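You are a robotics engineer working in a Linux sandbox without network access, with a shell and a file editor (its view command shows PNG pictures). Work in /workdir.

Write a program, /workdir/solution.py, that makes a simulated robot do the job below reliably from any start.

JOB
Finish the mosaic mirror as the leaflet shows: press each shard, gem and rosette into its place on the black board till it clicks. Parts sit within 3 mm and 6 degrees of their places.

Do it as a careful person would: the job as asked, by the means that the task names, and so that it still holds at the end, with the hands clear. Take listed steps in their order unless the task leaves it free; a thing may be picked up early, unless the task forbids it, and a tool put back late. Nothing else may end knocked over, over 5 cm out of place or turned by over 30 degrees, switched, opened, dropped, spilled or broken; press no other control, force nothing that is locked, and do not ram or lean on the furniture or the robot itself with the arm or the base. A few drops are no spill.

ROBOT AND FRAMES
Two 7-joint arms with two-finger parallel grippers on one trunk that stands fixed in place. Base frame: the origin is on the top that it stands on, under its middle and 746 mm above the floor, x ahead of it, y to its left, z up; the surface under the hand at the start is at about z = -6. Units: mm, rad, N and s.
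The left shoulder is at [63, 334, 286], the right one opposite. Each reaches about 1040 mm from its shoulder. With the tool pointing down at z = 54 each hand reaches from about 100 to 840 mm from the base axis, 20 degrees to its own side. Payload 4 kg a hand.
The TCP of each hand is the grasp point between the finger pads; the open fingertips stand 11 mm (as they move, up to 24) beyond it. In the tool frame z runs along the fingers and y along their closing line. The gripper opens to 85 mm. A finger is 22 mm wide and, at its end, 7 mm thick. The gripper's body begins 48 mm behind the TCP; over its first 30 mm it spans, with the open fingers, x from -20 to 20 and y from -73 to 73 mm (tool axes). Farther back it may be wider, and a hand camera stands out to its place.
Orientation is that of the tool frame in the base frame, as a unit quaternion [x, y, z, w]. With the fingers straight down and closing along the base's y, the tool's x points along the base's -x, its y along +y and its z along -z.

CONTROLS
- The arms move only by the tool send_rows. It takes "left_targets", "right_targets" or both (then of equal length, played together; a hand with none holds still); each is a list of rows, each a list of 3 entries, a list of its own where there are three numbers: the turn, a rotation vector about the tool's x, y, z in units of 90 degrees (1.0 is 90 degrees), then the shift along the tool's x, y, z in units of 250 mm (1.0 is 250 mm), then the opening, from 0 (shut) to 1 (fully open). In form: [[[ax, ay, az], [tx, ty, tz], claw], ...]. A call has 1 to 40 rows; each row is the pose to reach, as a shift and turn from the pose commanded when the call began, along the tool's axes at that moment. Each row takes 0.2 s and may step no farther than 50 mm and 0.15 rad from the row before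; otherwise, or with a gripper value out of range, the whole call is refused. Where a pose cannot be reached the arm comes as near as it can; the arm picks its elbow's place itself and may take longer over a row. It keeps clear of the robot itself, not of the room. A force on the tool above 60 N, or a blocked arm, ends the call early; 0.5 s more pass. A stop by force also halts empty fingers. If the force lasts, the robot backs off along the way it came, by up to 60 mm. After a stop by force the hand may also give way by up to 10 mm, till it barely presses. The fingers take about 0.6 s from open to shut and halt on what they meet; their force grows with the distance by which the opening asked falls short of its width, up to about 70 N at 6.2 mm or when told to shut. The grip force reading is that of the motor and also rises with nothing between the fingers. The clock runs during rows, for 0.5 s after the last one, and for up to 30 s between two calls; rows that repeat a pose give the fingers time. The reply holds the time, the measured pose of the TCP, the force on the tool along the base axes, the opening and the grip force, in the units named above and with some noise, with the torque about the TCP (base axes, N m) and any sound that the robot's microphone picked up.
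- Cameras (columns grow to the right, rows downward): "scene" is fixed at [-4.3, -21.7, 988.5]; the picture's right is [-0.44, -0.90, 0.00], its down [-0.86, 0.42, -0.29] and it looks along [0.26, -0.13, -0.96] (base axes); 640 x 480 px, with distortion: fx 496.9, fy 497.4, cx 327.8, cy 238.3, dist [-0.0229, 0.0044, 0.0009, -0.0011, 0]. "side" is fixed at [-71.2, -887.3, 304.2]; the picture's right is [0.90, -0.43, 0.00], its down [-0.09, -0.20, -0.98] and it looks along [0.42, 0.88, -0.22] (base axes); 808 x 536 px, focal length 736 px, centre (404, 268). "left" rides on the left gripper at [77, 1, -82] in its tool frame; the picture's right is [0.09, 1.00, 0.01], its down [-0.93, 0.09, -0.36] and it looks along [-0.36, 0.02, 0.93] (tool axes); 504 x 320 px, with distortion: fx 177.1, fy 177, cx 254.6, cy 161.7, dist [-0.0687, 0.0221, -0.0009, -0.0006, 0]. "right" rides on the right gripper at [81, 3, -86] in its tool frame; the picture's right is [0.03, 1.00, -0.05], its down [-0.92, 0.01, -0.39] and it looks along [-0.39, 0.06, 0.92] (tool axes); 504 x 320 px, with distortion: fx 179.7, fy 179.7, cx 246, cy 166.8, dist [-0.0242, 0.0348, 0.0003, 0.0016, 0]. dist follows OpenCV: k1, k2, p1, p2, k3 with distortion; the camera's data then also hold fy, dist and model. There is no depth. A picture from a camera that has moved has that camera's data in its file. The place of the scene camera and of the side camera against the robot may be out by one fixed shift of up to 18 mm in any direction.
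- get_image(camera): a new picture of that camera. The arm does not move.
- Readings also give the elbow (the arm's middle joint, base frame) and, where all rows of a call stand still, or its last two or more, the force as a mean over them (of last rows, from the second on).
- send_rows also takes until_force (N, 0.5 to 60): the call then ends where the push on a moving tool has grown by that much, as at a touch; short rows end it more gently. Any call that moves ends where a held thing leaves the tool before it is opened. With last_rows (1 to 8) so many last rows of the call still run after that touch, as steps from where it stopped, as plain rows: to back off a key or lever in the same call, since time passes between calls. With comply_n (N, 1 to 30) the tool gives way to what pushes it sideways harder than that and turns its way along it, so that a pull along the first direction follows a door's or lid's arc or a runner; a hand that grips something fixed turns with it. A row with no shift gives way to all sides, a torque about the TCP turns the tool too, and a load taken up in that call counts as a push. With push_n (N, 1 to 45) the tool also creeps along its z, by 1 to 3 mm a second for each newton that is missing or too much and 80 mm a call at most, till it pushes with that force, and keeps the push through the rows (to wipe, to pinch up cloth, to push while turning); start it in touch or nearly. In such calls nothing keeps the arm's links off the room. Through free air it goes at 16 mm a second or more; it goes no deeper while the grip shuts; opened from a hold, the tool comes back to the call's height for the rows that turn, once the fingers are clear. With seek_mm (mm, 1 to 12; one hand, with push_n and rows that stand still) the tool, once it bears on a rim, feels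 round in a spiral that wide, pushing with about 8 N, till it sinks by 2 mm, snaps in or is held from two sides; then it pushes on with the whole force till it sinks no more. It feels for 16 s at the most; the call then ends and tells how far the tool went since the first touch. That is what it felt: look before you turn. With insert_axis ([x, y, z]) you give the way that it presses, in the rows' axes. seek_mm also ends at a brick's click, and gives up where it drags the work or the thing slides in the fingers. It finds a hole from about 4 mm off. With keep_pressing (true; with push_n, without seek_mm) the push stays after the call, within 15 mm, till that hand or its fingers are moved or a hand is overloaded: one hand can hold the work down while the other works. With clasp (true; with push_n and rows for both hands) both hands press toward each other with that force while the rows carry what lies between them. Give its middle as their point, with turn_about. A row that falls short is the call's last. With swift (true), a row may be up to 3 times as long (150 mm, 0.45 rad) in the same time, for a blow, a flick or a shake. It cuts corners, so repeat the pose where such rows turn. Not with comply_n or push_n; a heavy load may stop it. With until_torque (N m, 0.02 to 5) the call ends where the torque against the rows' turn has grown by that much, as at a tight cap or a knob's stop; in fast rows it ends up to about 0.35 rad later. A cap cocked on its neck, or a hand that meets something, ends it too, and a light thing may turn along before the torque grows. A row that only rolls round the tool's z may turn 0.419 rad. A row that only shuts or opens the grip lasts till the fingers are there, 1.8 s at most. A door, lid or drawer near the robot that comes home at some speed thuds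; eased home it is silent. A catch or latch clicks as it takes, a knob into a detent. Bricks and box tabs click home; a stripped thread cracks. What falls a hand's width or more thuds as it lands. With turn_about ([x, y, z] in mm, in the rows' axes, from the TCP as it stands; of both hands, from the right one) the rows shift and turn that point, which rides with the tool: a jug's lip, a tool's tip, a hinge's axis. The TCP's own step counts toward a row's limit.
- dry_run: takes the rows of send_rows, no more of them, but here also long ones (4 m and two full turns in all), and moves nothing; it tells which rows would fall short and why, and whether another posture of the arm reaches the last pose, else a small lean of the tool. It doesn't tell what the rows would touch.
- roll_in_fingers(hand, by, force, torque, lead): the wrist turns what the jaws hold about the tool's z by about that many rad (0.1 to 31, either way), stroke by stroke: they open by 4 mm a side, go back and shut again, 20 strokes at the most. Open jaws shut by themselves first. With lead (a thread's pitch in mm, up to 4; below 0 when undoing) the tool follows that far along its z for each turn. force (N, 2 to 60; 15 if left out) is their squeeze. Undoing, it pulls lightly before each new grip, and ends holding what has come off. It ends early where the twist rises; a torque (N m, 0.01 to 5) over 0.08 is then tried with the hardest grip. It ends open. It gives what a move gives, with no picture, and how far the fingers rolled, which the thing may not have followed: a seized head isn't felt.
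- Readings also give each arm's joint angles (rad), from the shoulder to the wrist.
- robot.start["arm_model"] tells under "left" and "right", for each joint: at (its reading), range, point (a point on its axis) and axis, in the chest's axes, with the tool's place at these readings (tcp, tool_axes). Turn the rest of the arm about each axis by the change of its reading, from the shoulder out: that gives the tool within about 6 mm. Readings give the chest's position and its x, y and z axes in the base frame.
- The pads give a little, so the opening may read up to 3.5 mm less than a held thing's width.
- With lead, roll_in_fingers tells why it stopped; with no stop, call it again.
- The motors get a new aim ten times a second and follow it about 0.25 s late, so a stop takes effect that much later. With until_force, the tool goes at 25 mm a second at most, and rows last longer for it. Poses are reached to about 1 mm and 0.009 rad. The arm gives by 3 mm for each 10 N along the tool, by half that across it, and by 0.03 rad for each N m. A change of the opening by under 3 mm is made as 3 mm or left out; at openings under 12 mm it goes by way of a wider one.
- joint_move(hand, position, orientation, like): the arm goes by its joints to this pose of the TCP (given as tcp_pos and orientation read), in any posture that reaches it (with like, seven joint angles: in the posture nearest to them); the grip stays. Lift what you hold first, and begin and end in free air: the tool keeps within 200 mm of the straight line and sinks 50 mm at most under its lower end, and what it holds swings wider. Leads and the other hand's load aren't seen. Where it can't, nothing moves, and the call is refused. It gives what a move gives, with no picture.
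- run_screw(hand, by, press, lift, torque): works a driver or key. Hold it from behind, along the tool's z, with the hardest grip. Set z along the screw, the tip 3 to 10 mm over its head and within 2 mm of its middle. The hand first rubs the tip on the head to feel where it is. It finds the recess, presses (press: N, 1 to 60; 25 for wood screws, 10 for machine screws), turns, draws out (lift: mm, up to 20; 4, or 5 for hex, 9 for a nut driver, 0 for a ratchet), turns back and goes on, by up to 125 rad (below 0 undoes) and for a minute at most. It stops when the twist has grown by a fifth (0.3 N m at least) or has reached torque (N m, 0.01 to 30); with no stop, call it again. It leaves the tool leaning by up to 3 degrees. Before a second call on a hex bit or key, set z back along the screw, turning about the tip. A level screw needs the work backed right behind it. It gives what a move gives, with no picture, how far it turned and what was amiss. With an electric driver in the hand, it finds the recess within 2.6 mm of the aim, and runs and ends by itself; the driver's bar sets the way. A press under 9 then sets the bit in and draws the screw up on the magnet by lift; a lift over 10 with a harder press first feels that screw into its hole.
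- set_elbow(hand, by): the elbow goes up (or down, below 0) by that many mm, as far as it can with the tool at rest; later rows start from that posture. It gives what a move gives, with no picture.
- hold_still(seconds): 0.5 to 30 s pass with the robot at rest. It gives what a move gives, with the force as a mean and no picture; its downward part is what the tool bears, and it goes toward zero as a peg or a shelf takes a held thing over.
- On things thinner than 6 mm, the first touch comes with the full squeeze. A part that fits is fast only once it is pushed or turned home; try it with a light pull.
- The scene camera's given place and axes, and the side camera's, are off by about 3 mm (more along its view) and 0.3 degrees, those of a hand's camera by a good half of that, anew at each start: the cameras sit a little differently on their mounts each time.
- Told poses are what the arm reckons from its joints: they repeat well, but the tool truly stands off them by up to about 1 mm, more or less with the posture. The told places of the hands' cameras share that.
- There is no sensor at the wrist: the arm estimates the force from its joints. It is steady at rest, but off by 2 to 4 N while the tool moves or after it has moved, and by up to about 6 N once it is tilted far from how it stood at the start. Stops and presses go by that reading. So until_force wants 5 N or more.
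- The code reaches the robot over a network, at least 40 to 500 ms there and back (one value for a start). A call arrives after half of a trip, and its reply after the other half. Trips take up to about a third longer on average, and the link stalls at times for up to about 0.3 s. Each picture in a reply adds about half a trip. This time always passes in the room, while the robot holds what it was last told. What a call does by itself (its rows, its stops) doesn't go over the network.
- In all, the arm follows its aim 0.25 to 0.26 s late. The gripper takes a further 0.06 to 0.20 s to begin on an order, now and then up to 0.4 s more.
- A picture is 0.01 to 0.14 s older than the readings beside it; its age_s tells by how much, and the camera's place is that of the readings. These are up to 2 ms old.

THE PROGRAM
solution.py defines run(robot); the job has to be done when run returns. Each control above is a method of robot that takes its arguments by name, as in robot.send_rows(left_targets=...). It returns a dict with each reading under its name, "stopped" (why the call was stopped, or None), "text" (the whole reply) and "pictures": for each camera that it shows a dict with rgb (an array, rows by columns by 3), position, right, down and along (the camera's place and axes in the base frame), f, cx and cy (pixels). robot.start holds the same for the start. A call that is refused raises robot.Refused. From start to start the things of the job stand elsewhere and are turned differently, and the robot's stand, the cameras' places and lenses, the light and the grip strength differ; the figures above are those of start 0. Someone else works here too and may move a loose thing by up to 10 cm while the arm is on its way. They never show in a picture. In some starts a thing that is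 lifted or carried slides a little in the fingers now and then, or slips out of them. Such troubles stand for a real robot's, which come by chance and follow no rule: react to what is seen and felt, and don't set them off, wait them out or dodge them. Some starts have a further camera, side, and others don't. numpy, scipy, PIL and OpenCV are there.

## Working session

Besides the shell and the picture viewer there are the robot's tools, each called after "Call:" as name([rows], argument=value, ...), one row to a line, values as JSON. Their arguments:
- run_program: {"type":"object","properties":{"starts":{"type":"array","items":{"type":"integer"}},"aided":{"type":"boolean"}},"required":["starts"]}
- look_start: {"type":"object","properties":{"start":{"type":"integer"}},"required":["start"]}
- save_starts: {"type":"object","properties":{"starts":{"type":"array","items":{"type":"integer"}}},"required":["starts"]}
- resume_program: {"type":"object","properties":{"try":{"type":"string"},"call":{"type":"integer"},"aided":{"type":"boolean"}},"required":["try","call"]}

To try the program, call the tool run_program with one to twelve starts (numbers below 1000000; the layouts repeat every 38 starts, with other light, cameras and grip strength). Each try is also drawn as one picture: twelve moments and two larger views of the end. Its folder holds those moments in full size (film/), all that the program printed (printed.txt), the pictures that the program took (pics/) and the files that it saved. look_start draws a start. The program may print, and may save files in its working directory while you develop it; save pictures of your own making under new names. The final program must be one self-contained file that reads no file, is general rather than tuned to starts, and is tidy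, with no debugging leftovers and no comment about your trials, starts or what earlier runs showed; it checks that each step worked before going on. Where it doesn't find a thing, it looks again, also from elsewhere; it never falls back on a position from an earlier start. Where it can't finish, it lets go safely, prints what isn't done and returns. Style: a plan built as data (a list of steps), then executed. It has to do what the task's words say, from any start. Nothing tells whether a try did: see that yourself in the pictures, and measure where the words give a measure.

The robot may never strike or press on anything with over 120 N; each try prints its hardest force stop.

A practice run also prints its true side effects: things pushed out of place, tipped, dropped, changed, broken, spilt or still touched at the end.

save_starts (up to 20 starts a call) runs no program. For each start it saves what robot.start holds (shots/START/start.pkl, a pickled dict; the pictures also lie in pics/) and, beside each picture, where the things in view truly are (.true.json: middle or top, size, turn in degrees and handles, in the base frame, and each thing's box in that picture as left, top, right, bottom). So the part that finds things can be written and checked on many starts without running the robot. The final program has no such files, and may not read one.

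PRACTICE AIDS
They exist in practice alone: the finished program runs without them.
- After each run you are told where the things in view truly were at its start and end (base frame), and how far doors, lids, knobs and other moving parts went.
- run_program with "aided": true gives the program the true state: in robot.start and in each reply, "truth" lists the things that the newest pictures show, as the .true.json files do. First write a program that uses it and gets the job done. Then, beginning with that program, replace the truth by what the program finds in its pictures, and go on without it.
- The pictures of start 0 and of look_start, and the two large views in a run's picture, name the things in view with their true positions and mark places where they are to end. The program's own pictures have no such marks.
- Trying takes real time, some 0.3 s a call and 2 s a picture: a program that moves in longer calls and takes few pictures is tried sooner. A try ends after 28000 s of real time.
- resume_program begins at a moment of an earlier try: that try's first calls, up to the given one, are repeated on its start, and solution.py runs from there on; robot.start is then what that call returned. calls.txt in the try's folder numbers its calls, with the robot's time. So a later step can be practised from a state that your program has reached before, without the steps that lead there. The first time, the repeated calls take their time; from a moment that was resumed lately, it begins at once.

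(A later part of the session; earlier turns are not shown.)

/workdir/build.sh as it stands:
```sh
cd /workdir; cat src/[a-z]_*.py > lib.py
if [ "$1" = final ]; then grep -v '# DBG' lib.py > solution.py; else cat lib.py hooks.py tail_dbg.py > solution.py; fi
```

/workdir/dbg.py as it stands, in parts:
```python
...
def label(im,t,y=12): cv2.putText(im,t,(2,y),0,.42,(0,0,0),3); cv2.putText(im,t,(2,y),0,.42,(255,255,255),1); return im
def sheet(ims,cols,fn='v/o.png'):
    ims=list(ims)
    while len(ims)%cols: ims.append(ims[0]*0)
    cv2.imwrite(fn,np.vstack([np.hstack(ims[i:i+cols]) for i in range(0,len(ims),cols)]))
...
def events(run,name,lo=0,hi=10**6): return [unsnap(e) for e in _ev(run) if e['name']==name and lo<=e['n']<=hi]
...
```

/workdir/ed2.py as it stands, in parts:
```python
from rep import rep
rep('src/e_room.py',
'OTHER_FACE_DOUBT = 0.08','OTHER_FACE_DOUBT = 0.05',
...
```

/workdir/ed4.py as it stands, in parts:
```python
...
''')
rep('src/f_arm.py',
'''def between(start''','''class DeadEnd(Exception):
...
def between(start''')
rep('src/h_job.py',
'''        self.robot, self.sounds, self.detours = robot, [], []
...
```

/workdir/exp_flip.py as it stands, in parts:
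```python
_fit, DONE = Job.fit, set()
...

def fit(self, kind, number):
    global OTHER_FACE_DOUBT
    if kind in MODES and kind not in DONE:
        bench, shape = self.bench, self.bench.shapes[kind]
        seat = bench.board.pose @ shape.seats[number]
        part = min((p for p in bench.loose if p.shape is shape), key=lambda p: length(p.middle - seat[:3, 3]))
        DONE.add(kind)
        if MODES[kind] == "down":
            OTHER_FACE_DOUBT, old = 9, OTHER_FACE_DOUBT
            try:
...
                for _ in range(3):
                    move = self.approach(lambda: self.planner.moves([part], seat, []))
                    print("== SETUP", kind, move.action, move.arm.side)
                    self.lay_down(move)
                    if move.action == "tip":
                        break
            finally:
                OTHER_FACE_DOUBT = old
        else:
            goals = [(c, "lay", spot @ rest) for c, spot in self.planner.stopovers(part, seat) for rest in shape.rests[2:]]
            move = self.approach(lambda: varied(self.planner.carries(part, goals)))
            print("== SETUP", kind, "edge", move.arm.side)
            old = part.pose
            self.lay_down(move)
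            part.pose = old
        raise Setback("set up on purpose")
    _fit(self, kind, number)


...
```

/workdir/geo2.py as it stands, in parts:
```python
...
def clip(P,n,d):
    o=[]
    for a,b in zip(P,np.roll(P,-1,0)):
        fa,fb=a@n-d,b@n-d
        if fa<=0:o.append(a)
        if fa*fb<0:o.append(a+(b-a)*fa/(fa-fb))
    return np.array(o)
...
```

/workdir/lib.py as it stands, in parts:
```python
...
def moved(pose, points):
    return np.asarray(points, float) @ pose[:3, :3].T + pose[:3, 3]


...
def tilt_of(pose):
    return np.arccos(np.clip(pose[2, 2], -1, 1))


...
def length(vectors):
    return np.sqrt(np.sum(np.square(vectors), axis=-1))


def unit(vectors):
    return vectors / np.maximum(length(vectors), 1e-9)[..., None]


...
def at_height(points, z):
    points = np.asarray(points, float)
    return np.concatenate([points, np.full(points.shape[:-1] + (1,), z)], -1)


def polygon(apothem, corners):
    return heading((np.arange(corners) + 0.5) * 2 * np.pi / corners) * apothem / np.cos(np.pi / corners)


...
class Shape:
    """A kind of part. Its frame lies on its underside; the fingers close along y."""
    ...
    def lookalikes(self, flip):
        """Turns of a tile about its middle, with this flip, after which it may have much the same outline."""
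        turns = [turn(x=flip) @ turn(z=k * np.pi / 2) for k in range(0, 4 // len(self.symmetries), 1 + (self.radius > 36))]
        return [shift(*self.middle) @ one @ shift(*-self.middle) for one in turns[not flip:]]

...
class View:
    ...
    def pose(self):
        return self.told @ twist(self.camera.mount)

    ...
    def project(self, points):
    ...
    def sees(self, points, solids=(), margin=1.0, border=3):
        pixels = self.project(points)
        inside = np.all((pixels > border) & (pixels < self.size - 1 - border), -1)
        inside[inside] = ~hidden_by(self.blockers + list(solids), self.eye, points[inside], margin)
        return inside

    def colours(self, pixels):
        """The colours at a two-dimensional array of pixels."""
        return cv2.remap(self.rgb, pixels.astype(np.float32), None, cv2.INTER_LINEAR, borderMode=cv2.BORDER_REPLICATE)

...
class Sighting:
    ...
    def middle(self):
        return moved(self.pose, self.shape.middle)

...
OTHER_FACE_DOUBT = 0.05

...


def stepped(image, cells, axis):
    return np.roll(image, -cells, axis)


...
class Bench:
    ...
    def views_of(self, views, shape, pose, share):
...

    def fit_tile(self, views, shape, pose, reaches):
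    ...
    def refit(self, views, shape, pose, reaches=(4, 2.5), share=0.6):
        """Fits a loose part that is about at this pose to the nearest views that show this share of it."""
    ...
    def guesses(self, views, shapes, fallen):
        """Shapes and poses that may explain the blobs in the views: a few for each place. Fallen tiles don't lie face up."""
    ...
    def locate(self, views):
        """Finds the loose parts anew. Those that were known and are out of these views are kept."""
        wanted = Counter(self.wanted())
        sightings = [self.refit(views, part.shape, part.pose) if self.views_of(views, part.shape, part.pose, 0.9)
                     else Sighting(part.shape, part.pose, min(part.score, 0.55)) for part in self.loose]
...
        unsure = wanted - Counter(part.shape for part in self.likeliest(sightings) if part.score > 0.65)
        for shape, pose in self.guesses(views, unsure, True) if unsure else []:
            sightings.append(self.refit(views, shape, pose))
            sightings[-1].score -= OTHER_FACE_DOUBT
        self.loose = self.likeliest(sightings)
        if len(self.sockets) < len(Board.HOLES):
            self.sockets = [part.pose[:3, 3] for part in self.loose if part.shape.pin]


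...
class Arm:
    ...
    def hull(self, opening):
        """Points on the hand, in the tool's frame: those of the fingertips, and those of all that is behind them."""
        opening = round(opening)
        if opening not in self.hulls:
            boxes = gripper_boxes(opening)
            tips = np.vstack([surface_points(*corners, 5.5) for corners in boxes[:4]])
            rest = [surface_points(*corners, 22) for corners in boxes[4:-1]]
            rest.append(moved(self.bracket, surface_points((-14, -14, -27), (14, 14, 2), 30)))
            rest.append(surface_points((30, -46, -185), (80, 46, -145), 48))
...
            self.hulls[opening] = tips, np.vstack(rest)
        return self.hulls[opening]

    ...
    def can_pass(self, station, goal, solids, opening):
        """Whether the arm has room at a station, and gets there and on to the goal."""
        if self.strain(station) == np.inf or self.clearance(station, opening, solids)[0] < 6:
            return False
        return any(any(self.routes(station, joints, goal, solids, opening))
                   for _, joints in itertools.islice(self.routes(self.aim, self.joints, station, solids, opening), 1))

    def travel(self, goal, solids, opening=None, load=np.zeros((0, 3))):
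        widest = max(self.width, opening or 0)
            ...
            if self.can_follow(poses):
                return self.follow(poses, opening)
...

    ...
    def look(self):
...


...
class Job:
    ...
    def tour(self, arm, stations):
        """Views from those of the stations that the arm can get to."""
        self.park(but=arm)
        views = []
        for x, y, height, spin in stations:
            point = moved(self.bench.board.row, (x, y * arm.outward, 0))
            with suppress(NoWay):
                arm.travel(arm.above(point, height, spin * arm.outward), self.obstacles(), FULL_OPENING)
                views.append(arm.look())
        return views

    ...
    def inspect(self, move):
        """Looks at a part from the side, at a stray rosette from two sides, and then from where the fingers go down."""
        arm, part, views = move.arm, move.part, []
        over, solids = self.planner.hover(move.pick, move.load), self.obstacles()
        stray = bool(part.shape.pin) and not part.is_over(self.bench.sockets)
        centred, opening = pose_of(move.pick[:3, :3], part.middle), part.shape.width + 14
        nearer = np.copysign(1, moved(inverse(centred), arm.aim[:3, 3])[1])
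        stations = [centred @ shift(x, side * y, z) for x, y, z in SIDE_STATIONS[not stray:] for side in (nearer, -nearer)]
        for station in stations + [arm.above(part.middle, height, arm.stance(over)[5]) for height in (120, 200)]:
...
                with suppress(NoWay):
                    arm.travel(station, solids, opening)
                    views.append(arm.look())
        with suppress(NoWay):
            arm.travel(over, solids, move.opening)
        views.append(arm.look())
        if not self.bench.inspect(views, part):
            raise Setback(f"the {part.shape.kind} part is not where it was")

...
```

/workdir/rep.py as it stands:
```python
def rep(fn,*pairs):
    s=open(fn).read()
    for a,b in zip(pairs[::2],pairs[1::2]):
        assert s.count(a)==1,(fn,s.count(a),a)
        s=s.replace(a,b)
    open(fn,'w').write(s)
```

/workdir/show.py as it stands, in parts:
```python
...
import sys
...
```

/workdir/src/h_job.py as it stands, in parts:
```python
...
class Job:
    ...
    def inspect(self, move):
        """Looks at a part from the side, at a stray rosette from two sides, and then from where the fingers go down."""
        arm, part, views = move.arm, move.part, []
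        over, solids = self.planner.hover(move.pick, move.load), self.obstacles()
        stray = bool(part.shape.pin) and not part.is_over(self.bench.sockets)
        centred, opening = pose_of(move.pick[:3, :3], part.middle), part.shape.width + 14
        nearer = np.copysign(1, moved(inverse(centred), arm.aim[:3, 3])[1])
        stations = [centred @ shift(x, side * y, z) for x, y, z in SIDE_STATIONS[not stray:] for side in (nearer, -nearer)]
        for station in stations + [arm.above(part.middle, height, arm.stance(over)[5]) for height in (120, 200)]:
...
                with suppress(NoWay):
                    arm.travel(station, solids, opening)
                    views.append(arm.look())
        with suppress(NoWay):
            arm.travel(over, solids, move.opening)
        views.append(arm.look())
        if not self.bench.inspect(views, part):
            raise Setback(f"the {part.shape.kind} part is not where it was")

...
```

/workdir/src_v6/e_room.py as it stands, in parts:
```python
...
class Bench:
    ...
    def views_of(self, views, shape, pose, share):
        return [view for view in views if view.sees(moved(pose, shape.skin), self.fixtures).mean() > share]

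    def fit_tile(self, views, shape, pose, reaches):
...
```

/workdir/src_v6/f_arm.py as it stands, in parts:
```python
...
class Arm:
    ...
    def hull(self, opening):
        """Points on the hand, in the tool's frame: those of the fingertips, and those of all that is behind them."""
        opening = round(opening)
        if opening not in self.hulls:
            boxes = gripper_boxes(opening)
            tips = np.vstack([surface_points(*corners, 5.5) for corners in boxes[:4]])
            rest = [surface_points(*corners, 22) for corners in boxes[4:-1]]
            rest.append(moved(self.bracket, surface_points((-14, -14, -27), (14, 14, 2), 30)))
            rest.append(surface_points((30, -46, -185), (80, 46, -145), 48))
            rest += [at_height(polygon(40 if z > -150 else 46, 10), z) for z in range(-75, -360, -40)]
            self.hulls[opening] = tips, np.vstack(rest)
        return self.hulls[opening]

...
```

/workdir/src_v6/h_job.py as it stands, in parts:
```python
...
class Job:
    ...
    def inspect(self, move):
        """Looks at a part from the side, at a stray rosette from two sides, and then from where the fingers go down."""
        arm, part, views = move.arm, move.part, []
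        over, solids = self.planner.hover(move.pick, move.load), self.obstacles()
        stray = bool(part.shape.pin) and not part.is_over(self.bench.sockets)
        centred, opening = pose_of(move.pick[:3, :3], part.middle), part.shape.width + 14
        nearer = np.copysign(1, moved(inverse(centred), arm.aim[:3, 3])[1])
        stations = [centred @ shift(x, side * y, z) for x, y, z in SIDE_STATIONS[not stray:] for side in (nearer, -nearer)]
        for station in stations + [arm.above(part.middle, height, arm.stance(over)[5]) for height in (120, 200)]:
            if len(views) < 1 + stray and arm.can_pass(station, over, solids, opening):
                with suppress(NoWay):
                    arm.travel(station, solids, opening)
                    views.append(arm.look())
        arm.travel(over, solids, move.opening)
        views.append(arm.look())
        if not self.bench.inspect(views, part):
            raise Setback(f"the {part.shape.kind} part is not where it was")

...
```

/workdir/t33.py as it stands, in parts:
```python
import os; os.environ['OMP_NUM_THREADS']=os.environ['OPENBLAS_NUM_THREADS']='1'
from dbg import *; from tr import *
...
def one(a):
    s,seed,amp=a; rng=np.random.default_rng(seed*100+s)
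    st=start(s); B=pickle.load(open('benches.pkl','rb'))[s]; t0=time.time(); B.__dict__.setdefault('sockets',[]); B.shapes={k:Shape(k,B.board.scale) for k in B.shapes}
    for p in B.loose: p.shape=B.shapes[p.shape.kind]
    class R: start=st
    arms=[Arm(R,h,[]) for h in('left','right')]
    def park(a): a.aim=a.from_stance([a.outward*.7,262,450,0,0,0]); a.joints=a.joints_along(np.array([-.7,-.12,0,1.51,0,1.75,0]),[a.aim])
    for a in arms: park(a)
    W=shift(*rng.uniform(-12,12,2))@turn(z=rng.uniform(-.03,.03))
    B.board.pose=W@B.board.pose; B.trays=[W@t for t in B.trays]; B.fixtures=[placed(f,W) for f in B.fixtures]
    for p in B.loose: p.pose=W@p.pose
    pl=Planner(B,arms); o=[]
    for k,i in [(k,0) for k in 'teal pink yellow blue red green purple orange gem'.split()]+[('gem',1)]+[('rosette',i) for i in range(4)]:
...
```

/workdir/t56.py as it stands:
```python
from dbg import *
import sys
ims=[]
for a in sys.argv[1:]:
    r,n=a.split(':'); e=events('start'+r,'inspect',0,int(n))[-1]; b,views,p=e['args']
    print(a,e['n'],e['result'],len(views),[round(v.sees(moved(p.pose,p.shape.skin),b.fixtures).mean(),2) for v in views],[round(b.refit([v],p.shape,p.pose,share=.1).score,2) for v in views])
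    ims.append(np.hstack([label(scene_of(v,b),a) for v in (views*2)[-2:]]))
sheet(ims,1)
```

View /workdir/runs/026_start467408/film.png

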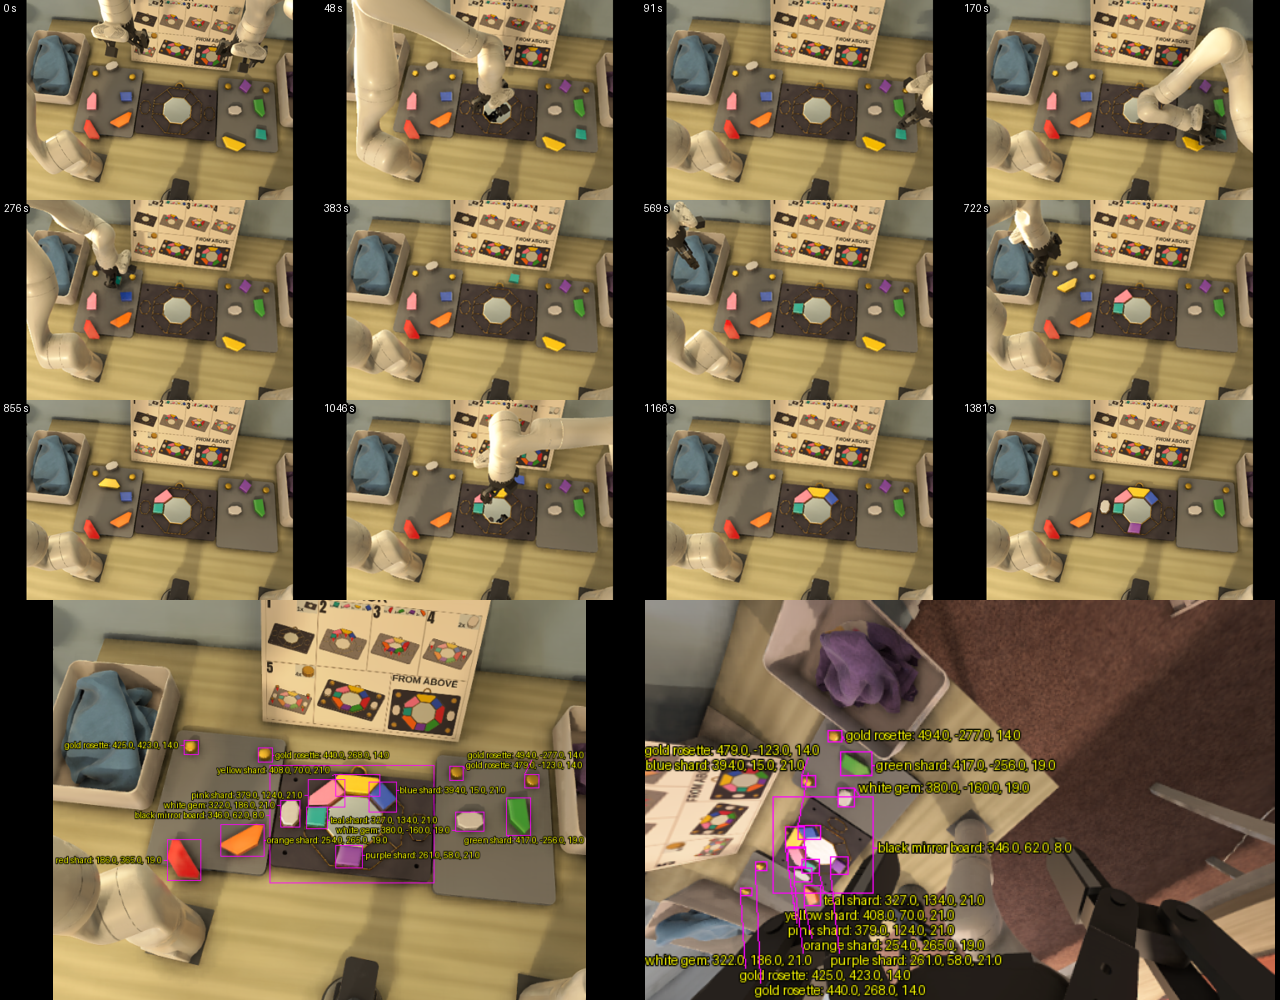

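```bash
cd /workdir; cat > ed5.py <<'EOF'
from rep import rep
rep('src/f_arm.py',
'''            rest += [at_height(polygon(40 if z > -150 else 46, 10), z) for z in range(-75, -360, -40)]
''','''            rest += [at_height(polygon(radius, 16), z) for radius, z in ((40, -75), (51, -92), (51, -110), (51, -130))]
            rest += [at_height(polygon(46, 10), z) for z in range(-155, -360, -40)]
''')
rep('src/e_room.py',
'''        return [view for view in views if view.sees(moved(pose, shape.skin), self.fixtures).mean() > share]
''','''        return [view for view in views if overlooks(view.eye, pose[:3, 3])
                and view.sees(moved(pose, shape.skin), self.fixtures).mean() > share]
''',
'''def stepped(image''','''def overlooks(eye, point):
    """Whether an eye is high enough over a point to tell where on the table it is."""
    return unit(eye - point)[2] > 0.35


def stepped(image''',
'''        sightings += [self.refit(views, shape, pose) for shape, pose in self.guesses(views, wanted, False)]
''','''        for sighting in sightings:
            sighting.score += OTHER_FACE_DOUBT * sighting.face_down
        sightings += [self.refit(views, shape, pose) for shape, pose in self.guesses(views, wanted, False)]
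''')
rep('src/h_job.py',
'''            if len(views) < 1 + stray and arm.can_pass(station, over, solids, opening):
''','''            wanted = len(views) < 1 + stray and overlooks(moved(station, arm.bracket[:3, 3]), part.middle + (0, 0, 30))
            if wanted and arm.can_pass(station, over, solids, opening):
''',
'''        arm.travel(over, solids, move.opening)
        views.append(arm.look())
''','''        with suppress(NoWay):
            arm.travel(over, solids, move.opening)
        views.append(arm.look())
''')
rep('exp_flip.py',
'part.pose = part.pose @ shape.rests[1]','part.pose = part.pose @ shape.lookalikes(np.pi)[0 if kind == "pink" else -1]',
'''MODES = {"teal": "down", "pink": "down", "yellow": "down", "blue": "edge", "purple": "edge", "gem": "down"}
LEAFLET = [("teal", "pink", "yellow", "blue"), ("purple",), ("gem",)]''',
'''MODES = {"pink": "down", "red": "down", "orange": "down", "blue": "down", "gem": "down"}
LEAFLET = [("pink", "blue"), ("red", "orange"), ("gem",)]''')
rep('t33.py',"B.__dict__.setdefault('sockets',[])\n","B.__dict__.setdefault('sockets',[]); B.shapes={k:Shape(k,B.board.scale) for k in B.shapes}\n    for p in B.loose: p.shape=B.shapes[p.shape.kind]\n")
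EOF
python ed5.py; sh build.sh; python undefined.py lib.py; timeout 570 python t33.py 1 0 | awk 'NF>2'
```

```text
0 4s tea:push/l l0.6 c11
3 3s ora:lay/r l0.6 c9
5 7s pin:push/r l0.3 c9; red:drag/r l0.6 c8; gre:push/l l0.3 c11
6 8s yel:drag/r l0.0 c6; blu:lay/r l0.0 c6
7 9s ora:lay/r l0.8 n21 c12; gem:drag/r l0.0 c6
8 4s pin:push/l l0.0 c10
12 5s red:drag/r l0.3 c9
13 4s red:lay/r l0.4 c8
14 7s pin:push/l l0.3 c9; red:lay/l l0.9 n2 c16
15 4s red:lay/r l0.8 n1 c10
18 4s red:drag/r l0.6 c10
19 6s red:lay/l l0.4 c8
22 5s red:drag/r l0.4 c8
25 6s tea:lay/r l0.0 c6; ros:fit/l l0.4 n12 c4
27 4s red:drag/r l0.4 n1 c7
29 6s gre:lay/r l0.8 c13; ora:lay/r l0.4 c8
31 5s red:lay/r l0.6 c9; gre:push/r l0.0 c9
32 6s ora:lay/r l0.6 n25 c10
33 6s red:lay/r l0.6 n2 c10
34 5s yel:drag/r l0.0 c6
35 4s ora:drag/l l0.6 n1 c11
37 7s tea:push/l l0.0 c9; red:lay/l l0.6 c12
```

```bash
cd /workdir; cat lib.py exp_flip.py hooks.py tail_dbg.py > solution.py; cp lib.py v/lib_t57.py; cat > t57.py <<'EOF'
import os; os.environ['OMP_NUM_THREADS']=os.environ['OPENBLAS_NUM_THREADS']='1'
from dbg import *
import time,sys
n=0
for d in sorted(sum([glob.glob(f'runs/{a}*/events.pkl') for a in sys.argv[1:]],[])):
    run=d.split('/')[1]
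    for e in events(run,'locate',0,900):
        if 'after' not in e: continue
        b,views=e['args']; old=e['after'][0].loose; t=time.time(); b.locate(views); n+=1
        diff=[(p.shape.kind,p.middle.round(),round(p.score,2),round(tilt_of(p.pose),2)) for p in b.loose if not any(q.shape.kind==p.shape.kind and length(q.middle-p.middle)<4 and abs(tilt_of(q.pose)-tilt_of(p.pose))<.3 for q in old)]
        lost=[(q.shape.kind,q.middle.round(),round(q.score,2),round(tilt_of(q.pose),2)) for q in old if not any(q.shape.kind==p.shape.kind and length(q.middle-p.middle)<4 and abs(tilt_of(q.pose)-tilt_of(p.pose))<.3 for p in b.loose)]
        if diff or lost: print(run,e['n'],f'{time.time()-t:.0f}s',str(diff).replace('np.float64',''),'WAS',str(lost).replace('np.float64',''),flush=True)
print('done',n)
EOF
nohup python t57.py 018 019 020 021 022 024 025 026 > v/t57.txt 2>&1 &
```

```text
(no output)
```

Call:
run_program(starts=[732916,88463])

```text
start 732916: the program ran to its end; ended at 1863 s after 900 calls; force stops 0; side effects: none; picture: runs/027_start732916/film.png
truly, at the start (base frame, mm): black mirror board middle [266.0, -55.0, 5.0], turned -93.0 degrees; blue shard middle [218.0, -410.0, 15.0], turned 86.0 degrees; yellow shard middle [210.0, 163.0, 11.0], turned 40.0 degrees; pink shard middle [388.0, 247.0, 15.0], turned -92.0 degrees; teal shard middle [332.0, -298.0, 15.0], turned -90.0 degrees; orange shard middle [198.0, -264.0, 15.0], turned 170.0 degrees; purple shard middle [356.0, 150.0, 15.0], turned -103.0 degrees; green shard middle [310.0, -405.0, 15.0], turned 112.0 degrees; red shard middle [222.0, 301.0, 12.0], turned -98.0 degrees; white gem middle [481.0, 198.0, 15.0], turned 142.0 degrees; white gem middle [463.0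, -343.0, 4.0], turned 106.0 degrees; gold rosette middle [460.0, 265.0, 11.0], turned -123.0 degrees; gold rosette middle [402.0, -282.0, 11.0], turned -104.0 degrees; gold rosette middle [447.0, 126.0, 11.0], turned -81.0 degrees; gold rosette middle [398.0, -422.0, 11.0], turned 32.0 degrees; blue shorts middle [478.0, 453.0, 34.0], its own corners (two of the hem, then the upper outer ends) [[491.0, 498.0, 2.0], [360.0, 493.0, 2.0], [358.0, 389.0, 6.0], [505.0, 358.0, 3.0]], the middle of its top edge [402.0, 435.0, 2.0], 18% lying open
truly, at the end (base frame, mm): black mirror board middle [266.0, -56.0, 5.0], turned -93.0 degrees; blue shard middle [302.0, -104.0, 17.0], turned -93.0 degrees; yellow shard middle [207.0, 163.0, 11.0], turned 42.0 degrees; pink shard middle [303.0, -6.0, 17.0], turned -94.0 degrees; teal shard middle [332.0, -298.0, 15.0], turned -90.0 degrees; orange shard middle [207.0, 0.0, 17.0], turned -93.0 degrees; purple shard middle [356.0, 150.0, 15.0], turned -103.0 degrees; green shard middle [310.0, -405.0, 15.0], turned 112.0 degrees; red shard middle [253.0, -121.0, 17.0], turned -93.0 degrees; white gem middle [262.0, 57.0, 17.0], turned 87.0 degrees; white gem middle [463.0, -343.0, 4.0], turned 106.0 degrees; gold rosette middle [460.0, 265.0, 11.0], turned -123.0 degrees; gold rosette middle [402.0, -282.0, 11.0], turned -104.0 degrees; gold rosette middle [447.0, 126.0, 11.0], turned -81.0 degrees; gold rosette middle [398.0, -422.0, 11.0], turned 32.0 degrees
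[101] press in the pink shard: set up on purpose
[261] press in the blue shard: set up on purpose
[370] press in the red shard: the red part is not where it was
[445] press in the orange shard: set up on purpose
[536] press in the orange shard: the orange part is not where it was
[637] press in gem 1: set up on purpose
[799] press in gem 1: the left arm finds no way
[900] The mosaic mirror is finished.

start 88463: the program ran to its end; ended at 1799 s after 819 calls; force stops 0; side effects: none; picture: runs/027_start88463/film.png
truly, at the start (base frame, mm): black mirror board middle [309.0, 15.0, 0.0], turned -98.0 degrees; blue shard middle [342.0, -206.0, 10.0], turned 90.0 degrees; yellow shard middle [172.0, 222.0, 6.0], turned -109.0 degrees; pink shard middle [271.0, -313.0, 10.0], turned -37.0 degrees; teal shard middle [387.0, 359.0, 10.0], turned 69.0 degrees; orange shard middle [447.0, 204.0, 10.0], turned -52.0 degrees; purple shard middle [309.0, 258.0, 10.0], turned 50.0 degrees; green shard middle [314.0, 331.0, 10.0], turned 122.0 degrees; red shard middle [171.0, 388.0, 6.0], turned 99.0 degrees; white gem middle [474.0, 306.0, 5.0], turned 43.0 degrees; white gem middle [219.0, 312.0, 10.0], turned 112.0 degrees; gold rosette middle [192.0, -322.0, 6.0], turned 142.0 degrees; gold rosette middle [221.0, 228.0, 6.0], turned -71.0 degrees; gold rosette middle [209.0, -176.0, 6.0], turned 22.0 degrees; gold rosette middle [229.0, 374.0, 6.0], turned 105.0 degrees; mirror leaflet middle [588.0, 21.0, 123.0], turned -93.0 degrees
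truly, at the end (base frame, mm): black mirror board middle [309.0, 16.0, 0.0], turned -97.0 degrees; blue shard middle [343.0, -38.0, 12.0], turned -97.0 degrees; yellow shard middle [172.0, 222.0, 6.0], turned -109.0 degrees; pink shard middle [352.0, 65.0, 12.0], turned -98.0 degrees; teal shard middle [387.0, 359.0, 10.0], turned 69.0 degrees; orange shard middle [251.0, 78.0, 12.0], turned -97.0 degrees; purple shard middle [309.0, 258.0, 10.0], turned 50.0 degrees; green shard middle [314.0, 331.0, 10.0], turned 122.0 degrees; red shard middle [291.0, -52.0, 12.0], turned -98.0 degrees; white gem middle [474.0, 306.0, 5.0], turned 42.0 degrees; white gem middle [313.0, 134.0, 12.0], turned 83.0 degrees; gold rosette middle [192.0, -322.0, 6.0], turned 142.0 degrees; gold rosette middle [221.0, 228.0, 6.0], turned -71.0 degrees; gold rosette middle [209.0, -176.0, 6.0], turned 22.0 degrees; gold rosette middle [229.0, 374.0, 6.0], turned 105.0 degrees; purple t-shirt middle [398.0, -517.0, 30.0], its own corners (two of the hem, then the upper outer ends) [[407.0, -437.0, -3.0], [421.0, -514.0, -4.0], [299.0, -529.0, -4.0], [474.0, -461.0, -2.0]], the middle of its top edge [340.0, -603.0, -4.0], 17% lying open
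[85] press in the pink shard: set up on purpose
[219] press in the blue shard: set up on purpose
[393] press in the red shard: set up on purpose
[498] press in the orange shard: the orange part is not where it was
[594] press in gem 1: set up on purpose
[819] The mosaic mirror is finished.
```

```bash
cd /workdir; for s in 732916 88463; do echo == $s; grep -v "held\|seated\|contact" runs/027_start$s/log.txt | cut -c1-100; done; cat v/t57.txt | cut -c1-260
```

```text
== 732916
[71] == SETUP pink lay left
[91] == SETUP pink tip right
[101] press in the pink shard: set up on purpose
[133] dry - left hand would fall short: row 37 (row 37: joint 5, 7 at its end (1 is at the shoulder)
[134] dry - left hand would fall short: row 31, 32, 33, 34, 35, 36, 37, 38 (row 31: joint 5, 7 at it
[135] dry - left hand would fall short: row 30, 31, 32, 33, 34, 35, 36, 37, 38, 39, 40 (row 30: join
[143] == pink tip left [408.2 -34.3   3.9] s0.89 tilt3.14 lean2.00 c10.9
[191] == pink fit right [272.6 200.6  15. ] s0.86 tilt0.00 lean0.00 c0.9
[202] heard snap [-0.8, -1.0, 21.6]
[214] dry - right hand would fall short: row 23, 24, 25, 26, 27, 28, 29, 30, 31 (row 23: joint 4 at 
[215] dry - right hand would fall short: row 22, 23, 24, 25, 26, 27, 28, 29, 30, 31, 32, 33, 34, 35,
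[216] dry - right hand would fall short: row 23, 24, 25, 26, 27, 28, 29, 30, 31, 32, 33, 34, 35, 36,
[217] dry - right hand would fall short: row 23, 24, 25, 26, 27, 28, 29, 30, 31, 32, 33, 34, 35, 36,
[218] dry - right hand would fall short: row 21, 22, 23, 24, 25, 26, 27, 28, 29, 30, 31, 32, 33, 34,
[219] dry - right hand would fall short: row 22, 23, 24, 25, 26, 27, 28, 29, 30, 31, 32, 33, 34, 35,
[220] dry - right hand would fall short: row 22, 23, 24, 25, 26, 27, 28, 29, 30, 31, 32, 33, 34, 35,
[221] dry - right hand would fall short: row 23, 24, 25, 26, 27, 28, 29, 30, 31, 32, 33, 34, 35, 36,
[222] == SETUP blue lay right
[251] == SETUP blue tip right
[261] press in the blue shard: set up on purpose
[298] == blue tip left [ 388.8 -124.9    3.9] s0.93 tilt3.14 lean2.00 c14.9
[345] == blue fit right [ 392.9 -119.1    3.9] s0.81 tilt0.00 lean0.00 c0.7
[356] heard snap [0.3, -0.9, 23.3]
[370] press in the red shard: the red part is not where it was
[409] == red fit right [222.1 299.4  11.5] s0.76 tilt0.20 lean0.19 c1.8
[419] heard snap [-1.7, -0.6, 0.5]
[424] dry - right hand would fall short: row 26, 27, 28, 29, 30, 31, 32, 33, 34, 35, 36, 37, 38, 39,
[425] dry - right hand would fall short: row 28, 29, 30, 31, 32, 33, 34, 35, 36, 37 (row 28: joint 6
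[433] dry - right hand would fall short: row 11, 12, 13, 14, 15, 16, 17, 18, 19, 20, 21, 22, 23, 24,
[434] dry - right hand would fall short: row 13, 14, 15, 16, 17, 18, 19, 20, 21, 22 (row 13: joint 6
[435] == SETUP orange tip right
[445] press in the orange shard: set up on purpose
[481] == orange topple left [393.4  -4.1  11.1] s0.68 tilt1.57 lean1.57 c0.1
[524] == orange push left [365.7  -4.2   9.3] s0.83 tilt0.53 lean0.53 c16.4
[536] press in the orange shard: the orange part is not where it was
[576] == orange drag right [374.8  -5.    3.9] s0.83 tilt0.00 lean0.00 c15.9
[592] == orange fit left [395.    1.9   3.9] s0.66 tilt0.00 lean0.00 c0.9
[603] heard snap [-2.9, 4.5, 23.7]
[627] == SETUP gem tip left
[637] press in gem 1: set up on purpose
[676] == gem fit right [308.7 203.4  15. ] s0.94 tilt0.00 lean0.00 c0.6
[700] == gem press right [262.9  58.4  19.5] s0.94 tilt0.00 lean0.00 c0.0
[721] == gem fit left [263.8  57.2  19.5] s0.90 tilt0.00 lean0.00 c0.7
[748] == gem press right [262.7  58.2  19.5] s0.92 tilt0.00 lean0.00 c0.0
[769] == gem fit left [263.2  57.1  19.5] s0.89 tilt0.00 lean0.00 c0.7
[794] == gem tip left [262.9  56.5  19.5] s0.87 tilt3.14 lean2.19 c8.7
[799] press in gem 1: the left arm finds no way
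[837] == gem tip right [262.5  57.9  19.5] s0.96 tilt3.14 lean2.19 c8.3
[882] == gem fit left [264.4 159.5  15. ] s0.75 tilt0.00 lean0.19 c4.0
[892] heard snap [-0.9, 0.0, 1.5]
[900] The mosaic mirror is finished.
[900] cpu 481 s
== 88463
[73] dry - right hand would fall short: row 14, 15, 16, 17, 18, 19, 20, 21, 22, 23, 24, 25 (row 14: 
[74] dry - right hand would fall short: row 16, 17, 18, 19, 20, 21, 22, 23, 24, 25, 26 (row 16: join
[75] == SETUP pink tip right
[85] press in the pink shard: set up on purpose
[125] == pink tip left [ 276.7 -253.7    9.8] s0.92 tilt3.14 lean2.00 c13.9
[173] == pink fit left [370.3 251.4   9.8] s0.71 tilt0.00 lean0.00 c0.7
[185] heard snap [-3.6, 8.1, 41.0]
[209] == SETUP blue tip left
[219] press in the blue shard: set up on purpose
[258] == blue tip left [ 351.3 -208.6    9.8] s0.87 tilt3.14 lean2.00 c11.4
[307] == blue fit left [ 427.7 -101.5   -1.9] s0.82 tilt0.00 lean0.00 c0.9
[320] heard snap [-5.5, 10.1, 44.6]
[332] == SETUP red lay left
[347] dry - right hand would fall short: row 25, 26, 27, 28, 29, 30, 31, 32, 33, 34, 35, 36, 37, 38,
[348] dry - left hand would fall short: row 29, 30, 31, 32, 33, 34, 35, 36, 37, 38, 39, 40 (row 29: 
[349] dry - left hand would fall short: row 29, 30, 31, 32, 33, 34, 35, 36, 37, 38, 39, 40 (row 29: 
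[350] dry - left hand would fall short: row 29, 30, 31, 32, 33, 34, 35, 36, 37, 38, 39 (row 29: join
[351] dry - left hand would fall short: row 30, 31, 32, 33, 34, 35, 36, 37 (row 30: joint 5, 7 at it
[352] dry - right hand would fall short: row 28, 29, 30, 31, 32, 33, 34, 35, 36, 37 (row 28: joint 6
[361] dry - left hand would fall short: row 14, 15, 16, 17, 18, 19, 20, 21, 22, 23, 24, 25, 26 (row 
[362] dry - left hand would fall short: row 15, 16, 17, 18, 19, 20, 21, 22, 23, 24, 25, 26 (row 15: 
[363] dry - left hand would fall short: row 15, 16, 17, 18, 19, 20, 21, 22, 23, 24, 25 (row 15: join
[368] dry - right hand would fall short: row 25, 26, 27, 28, 29, 30, 31, 32, 33, 34, 35, 36, 37, 38,
[369] dry - right hand would fall short: row 28, 29, 30, 31, 32, 33, 34, 35, 36, 37 (row 28: joint 6
[370] dry - right hand would fall short: row 26, 27, 28, 29, 30, 31, 32, 33, 34, 35, 36, 37 (row 26:
[371] dry - right hand would fall short: row 26, 27, 28, 29, 30, 31, 32, 33, 34, 35, 36, 37, 38, 39,
[372] dry - right hand would fall short: row 26, 27, 28, 29, 30, 31, 32, 33, 34, 35, 36, 37, 38, 39 
[373] dry - right hand would fall short: row 31, 32, 33, 34, 35, 36, 37 (row 31: joint 6, 7 at its e
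[374] dry - right hand would fall short: row 29, 30, 31, 32, 33, 34, 35, 36, 37, 38, 39 (row 29: joi
[375] dry - right hand would fall short: row 24, 25, 26, 27, 28, 29, 30, 31, 32, 33, 34, 35, 36, 37,
[376] dry - right hand would fall short: row 26, 27, 28, 29, 30, 31, 32, 33, 34, 35, 36 (row 26: joi
[377] dry - right hand would fall short: row 33, 34, 35, 36 (row 33: joint 6, 7 at its end (1 is at 
[383] == SETUP red tip right
[393] press in the red shard: set up on purpose
[430] == red tip right [ 370.5 -206.4    9.8] s0.80 tilt3.14 lean2.19 c8.7
[476] == red fit left [140.3  36.9  -1.9] s0.85 tilt0.00 lean0.00 c0.8
[489] heard snap [-3.2, 9.6, 48.0]
[498] press in the orange shard: the orange part is not where it was
[535] == orange fit right [453.  205.2   9.8] s0.72 tilt0.00 lean0.00 c0.9
[547] heard snap [-1.4, -7.5, 37.5]
[562] == SETUP gem lay left
[576] dry - right hand would fall short: row 29, 30, 31, 32, 33, 34, 35, 36, 37, 38, 39, 40 (row 29:
[584] == SETUP gem tip left
[594] press in gem 1: set up on purpose
[630] == gem fit right [248.7 279.5   9.8] s0.92 tilt0.00 lean0.00 c0.7
[656] == gem press right [316.  135.5  14.6] s0.84 tilt0.00 lean0.00 c0.0
[679] == gem fit left [316.7 134.9  14.6] s0.89 tilt0.00 lean0.00 c0.6
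[707] == gem press right [315.8 134.5  14.6] s0.84 tilt0.00 lean0.00 c0.0
[728] == gem fit left [316.5 134.5  14.6] s0.84 tilt0.00 lean0.00 c0.6
[755] == gem tip right [312.6 135.2  14.6] s0.96 tilt3.14 lean2.19 c20.0
[801] == gem fit right [370.  223.6   9.8] s0.90 tilt0.00 lean0.00 c0.7
[811] heard snap [4.1, 0.1, -1.6]
[819] The mosaic mirror is finished.
[819] cpu 341 s
024_start701988 547 6s [('rosette', array([ 483., -261.,   14.]), (1.25), (3.14))] WAS [('rosette', array([ 482., -260.,   20.]), (0.81), (0.77))]
024_start701988 702 26s [('rosette', array([436.,  60.,  22.]), (0.45), (0.77))] WAS [('rosette', array([421., -62.,  29.]), (0.47), (0.0))]
024_start701988 742 9s [] WAS [('rosette', array([420., -62.,  29.]), (0.52), (0.0))]
024_start701988 783 9s [] WAS [('rosette', array([420., -62.,  29.]), (0.53), (0.0))]
024_start701988 824 9s [] WAS [('rosette', array([421., -62.,  29.]), (0.54), (0.0))]
024_start701988 865 11s [] WAS [('rosette', array([420., -61.,  29.]), (0.53), (0.0))]
```

```bash
cd /workdir; python t56.py 732916:370 732916:536 88463:498 | sed 's/np.float64//g'; python show.py 027_start732916 786 806 | cut -c1-150
```

```text
732916:370 370 False 2 [(1.0), (1.0)] [(0.41), (0.49)]
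732916:536 536 False 2 [(1.0), (0.86)] [(0.15), (0.02)]
88463:498 498 False 1 [(1.0)] [0.0]
786 l 3 [  0.2  -0.  -35. ] o37  -> [262.8, 57.3, 75.0] F [-1.0, 0.8, -0.3] w 37.6 0.1  
789 l 8 [ -0.2   0.7 -45. ] o44  -> [262.7, 56.6, 120.0] F [-0.2, -3.5, 0.4] w 44.9 0.1  
790 get_image left
792 l 13 [ 9.6 -3.7 53.8] o44  -> [273.2, 56.1, 66.2] F [0.9, -4.6, 0.0] w 44.9 0.2  
793 get_image left
796 l 6 [1.4 0.6 1.2] o44  -> [272.2, 54.7, 64.5] F [0.5, -2.7, 0.9] w 44.9 0.1  
797 l 7 [22.  -0.9 14.7] o44 {'until_force': 9} -> [274.5, 55.9, 38.0] F [2.6, -4.1, 0.5] w 44.9 0.0  
798 l 1 [0. 0. 0.] o0  -> [273.8, 55.4, 38.2] F [2.0, -4.1, 0.8] w 30.4 70.9  
799 l 3 [-21.7  -0.  -14.7] o0  -> [272.7, 56.3, 64.0] F [-0.7, -4.7, 2.2] w 30.4 70.6  
800 l 30 [97.5  0.2 70. ] o0 {'until_force': 6} -> [273.9, 55.6, 38.2] F [0.5, -0.9, 0.3] w 30.4 70.4 stopped in row 9 (left hand): the force on the t
801 l 1 [0. 0. 0.] o37  -> [272.9, 56.1, 38.3] F [0.2, -0.3, -0.5] w 37.6 0.2  
802 l 4 [-46.   -0.1 -33.2] o37  -> [272.8, 55.7, 94.9] F [-0.1, -2.9, 0.2] w 37.6 0.1  
804 l 16 [-80.8 112.6 -50.9] o85  -> [255.2, -55.3, 190.9] F [-0.5, -0.2, 0.0] w 84.8 0.0  
805 get_image left
```

View /workdir/v/o.png

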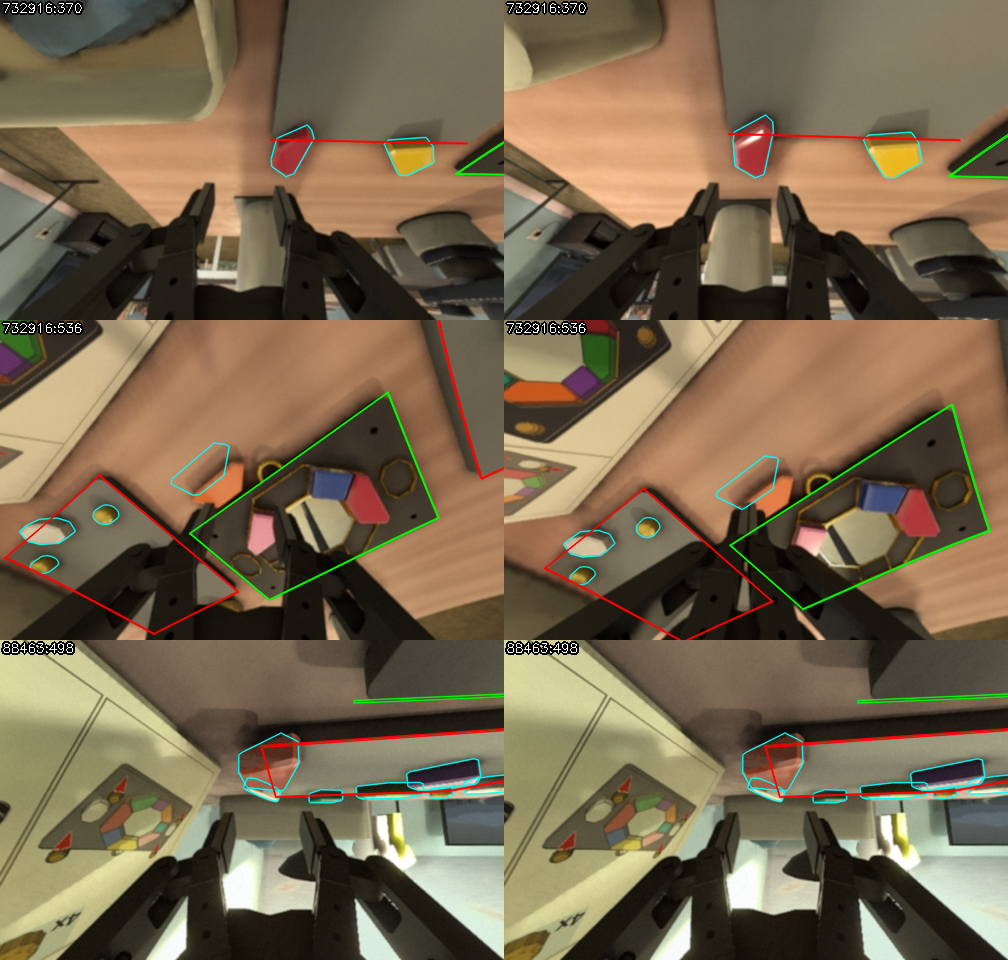

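```bash
cd /workdir; python - <<'EOF'
from rep import rep
rep('src/h_job.py','''        if not self.bench.inspect(views, part):
''','''        if any(overlooks(view.eye, part.middle) for view in views) and not self.bench.inspect(views, part):
''')
EOF
sh build.sh; tail -n +7 v/t57.txt | cut -c1-250; cat leaf.py; cat tr.py
```

```text
from tr import *
from cam import *
ims=[];ids=[]
for s in range(40):
    l=[t for t in truth(s)+truth(s%38)+(truth(s+38) if s<2 else []) if 'leaflet' in t['name']]
    if not l: continue
    l=l[0]; a=np.radians(l['yaw']); ex=np.array([np.cos(a),np.sin(a),0]); ey=np.array([-np.sin(a),np.cos(a),0])
    foot=np.r_[l['centre'][:2],l['foot_top_z'][0]+2]-ey*96.5; up=ey*np.cos(1.082)+[0,0,np.sin(1.082)]
    u,v=np.meshgrid(np.arange(-225,225,1.2),np.arange(310,-15,-1.2))
    c=Cam(start(s)['pictures']['side']); m=c.project(foot+u[...,None]*ex+v[...,None]*up).astype(np.float32)
    im=cv2.remap(c.rgb,m[...,0],m[...,1],cv2.INTER_CUBIC)[:,:,::-1].copy(); cv2.putText(im,str(s),(5,20),0,.7,(0,0,255),2); ims.append(im)
ims=ims[:20]
cv2.imwrite('v/o.png',np.vstack([np.hstack(ims[i:i+5]) for i in range(0,20,5)]))
import glob,json,pickle
def truth(s):
    T={}
    for f in glob.glob(f'shots/{s}/pics/*.true.json'):
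        for t in json.load(open(f))['things']:
            T[(t['name'],tuple(t.get('centre',t.get('top',[]))))]=t
    return list(T.values())
def start(s): return pickle.load(open(f'shots/{s}/start.pkl','rb'))
```

```bash
cd /workdir; cat > t58.py <<'EOF'
from dbg import *
ims=[]
for d in sorted(glob.glob('runs/021*/events.pkl')+glob.glob('runs/024*/events.pkl')):
    run=d.split('/')[1]; E=events(run,'locate',0,200)
    if not E: continue
    b,views=E[0]['args']; L=b.fixtures[-1]
    ex=-L[1,:3]; ey=-L[2,:3]; o=np.linalg.solve(L[1:4,:3],-L[1:4,3])+ex*50+ey*222+(0,0,50)
    up=ex*np.cos(1.082)+(0,0,np.sin(1.082))
    u,v=np.meshgrid(np.arange(130,-130,-.7),np.arange(270,150,-.7))
    P=o+u[...,None]*ey+v[...,None]*up
    w=views[0]; im=w.colours(w.project(P)).clip(0,255).astype(np.uint8)[:,:,::-1].copy(); ims.append(label(im,run[9:]))
sheet(ims,4)
EOF
python t58.py; tail -n +7 v/t57.txt | cut -c1-250
```

```text
025_start701988 776 20s [('orange', array([272.,  81.,  20.]), (0.63), (3.14))] WAS [('orange', array([272.,  81.,  20.]), (0.62), (0.0))]
```

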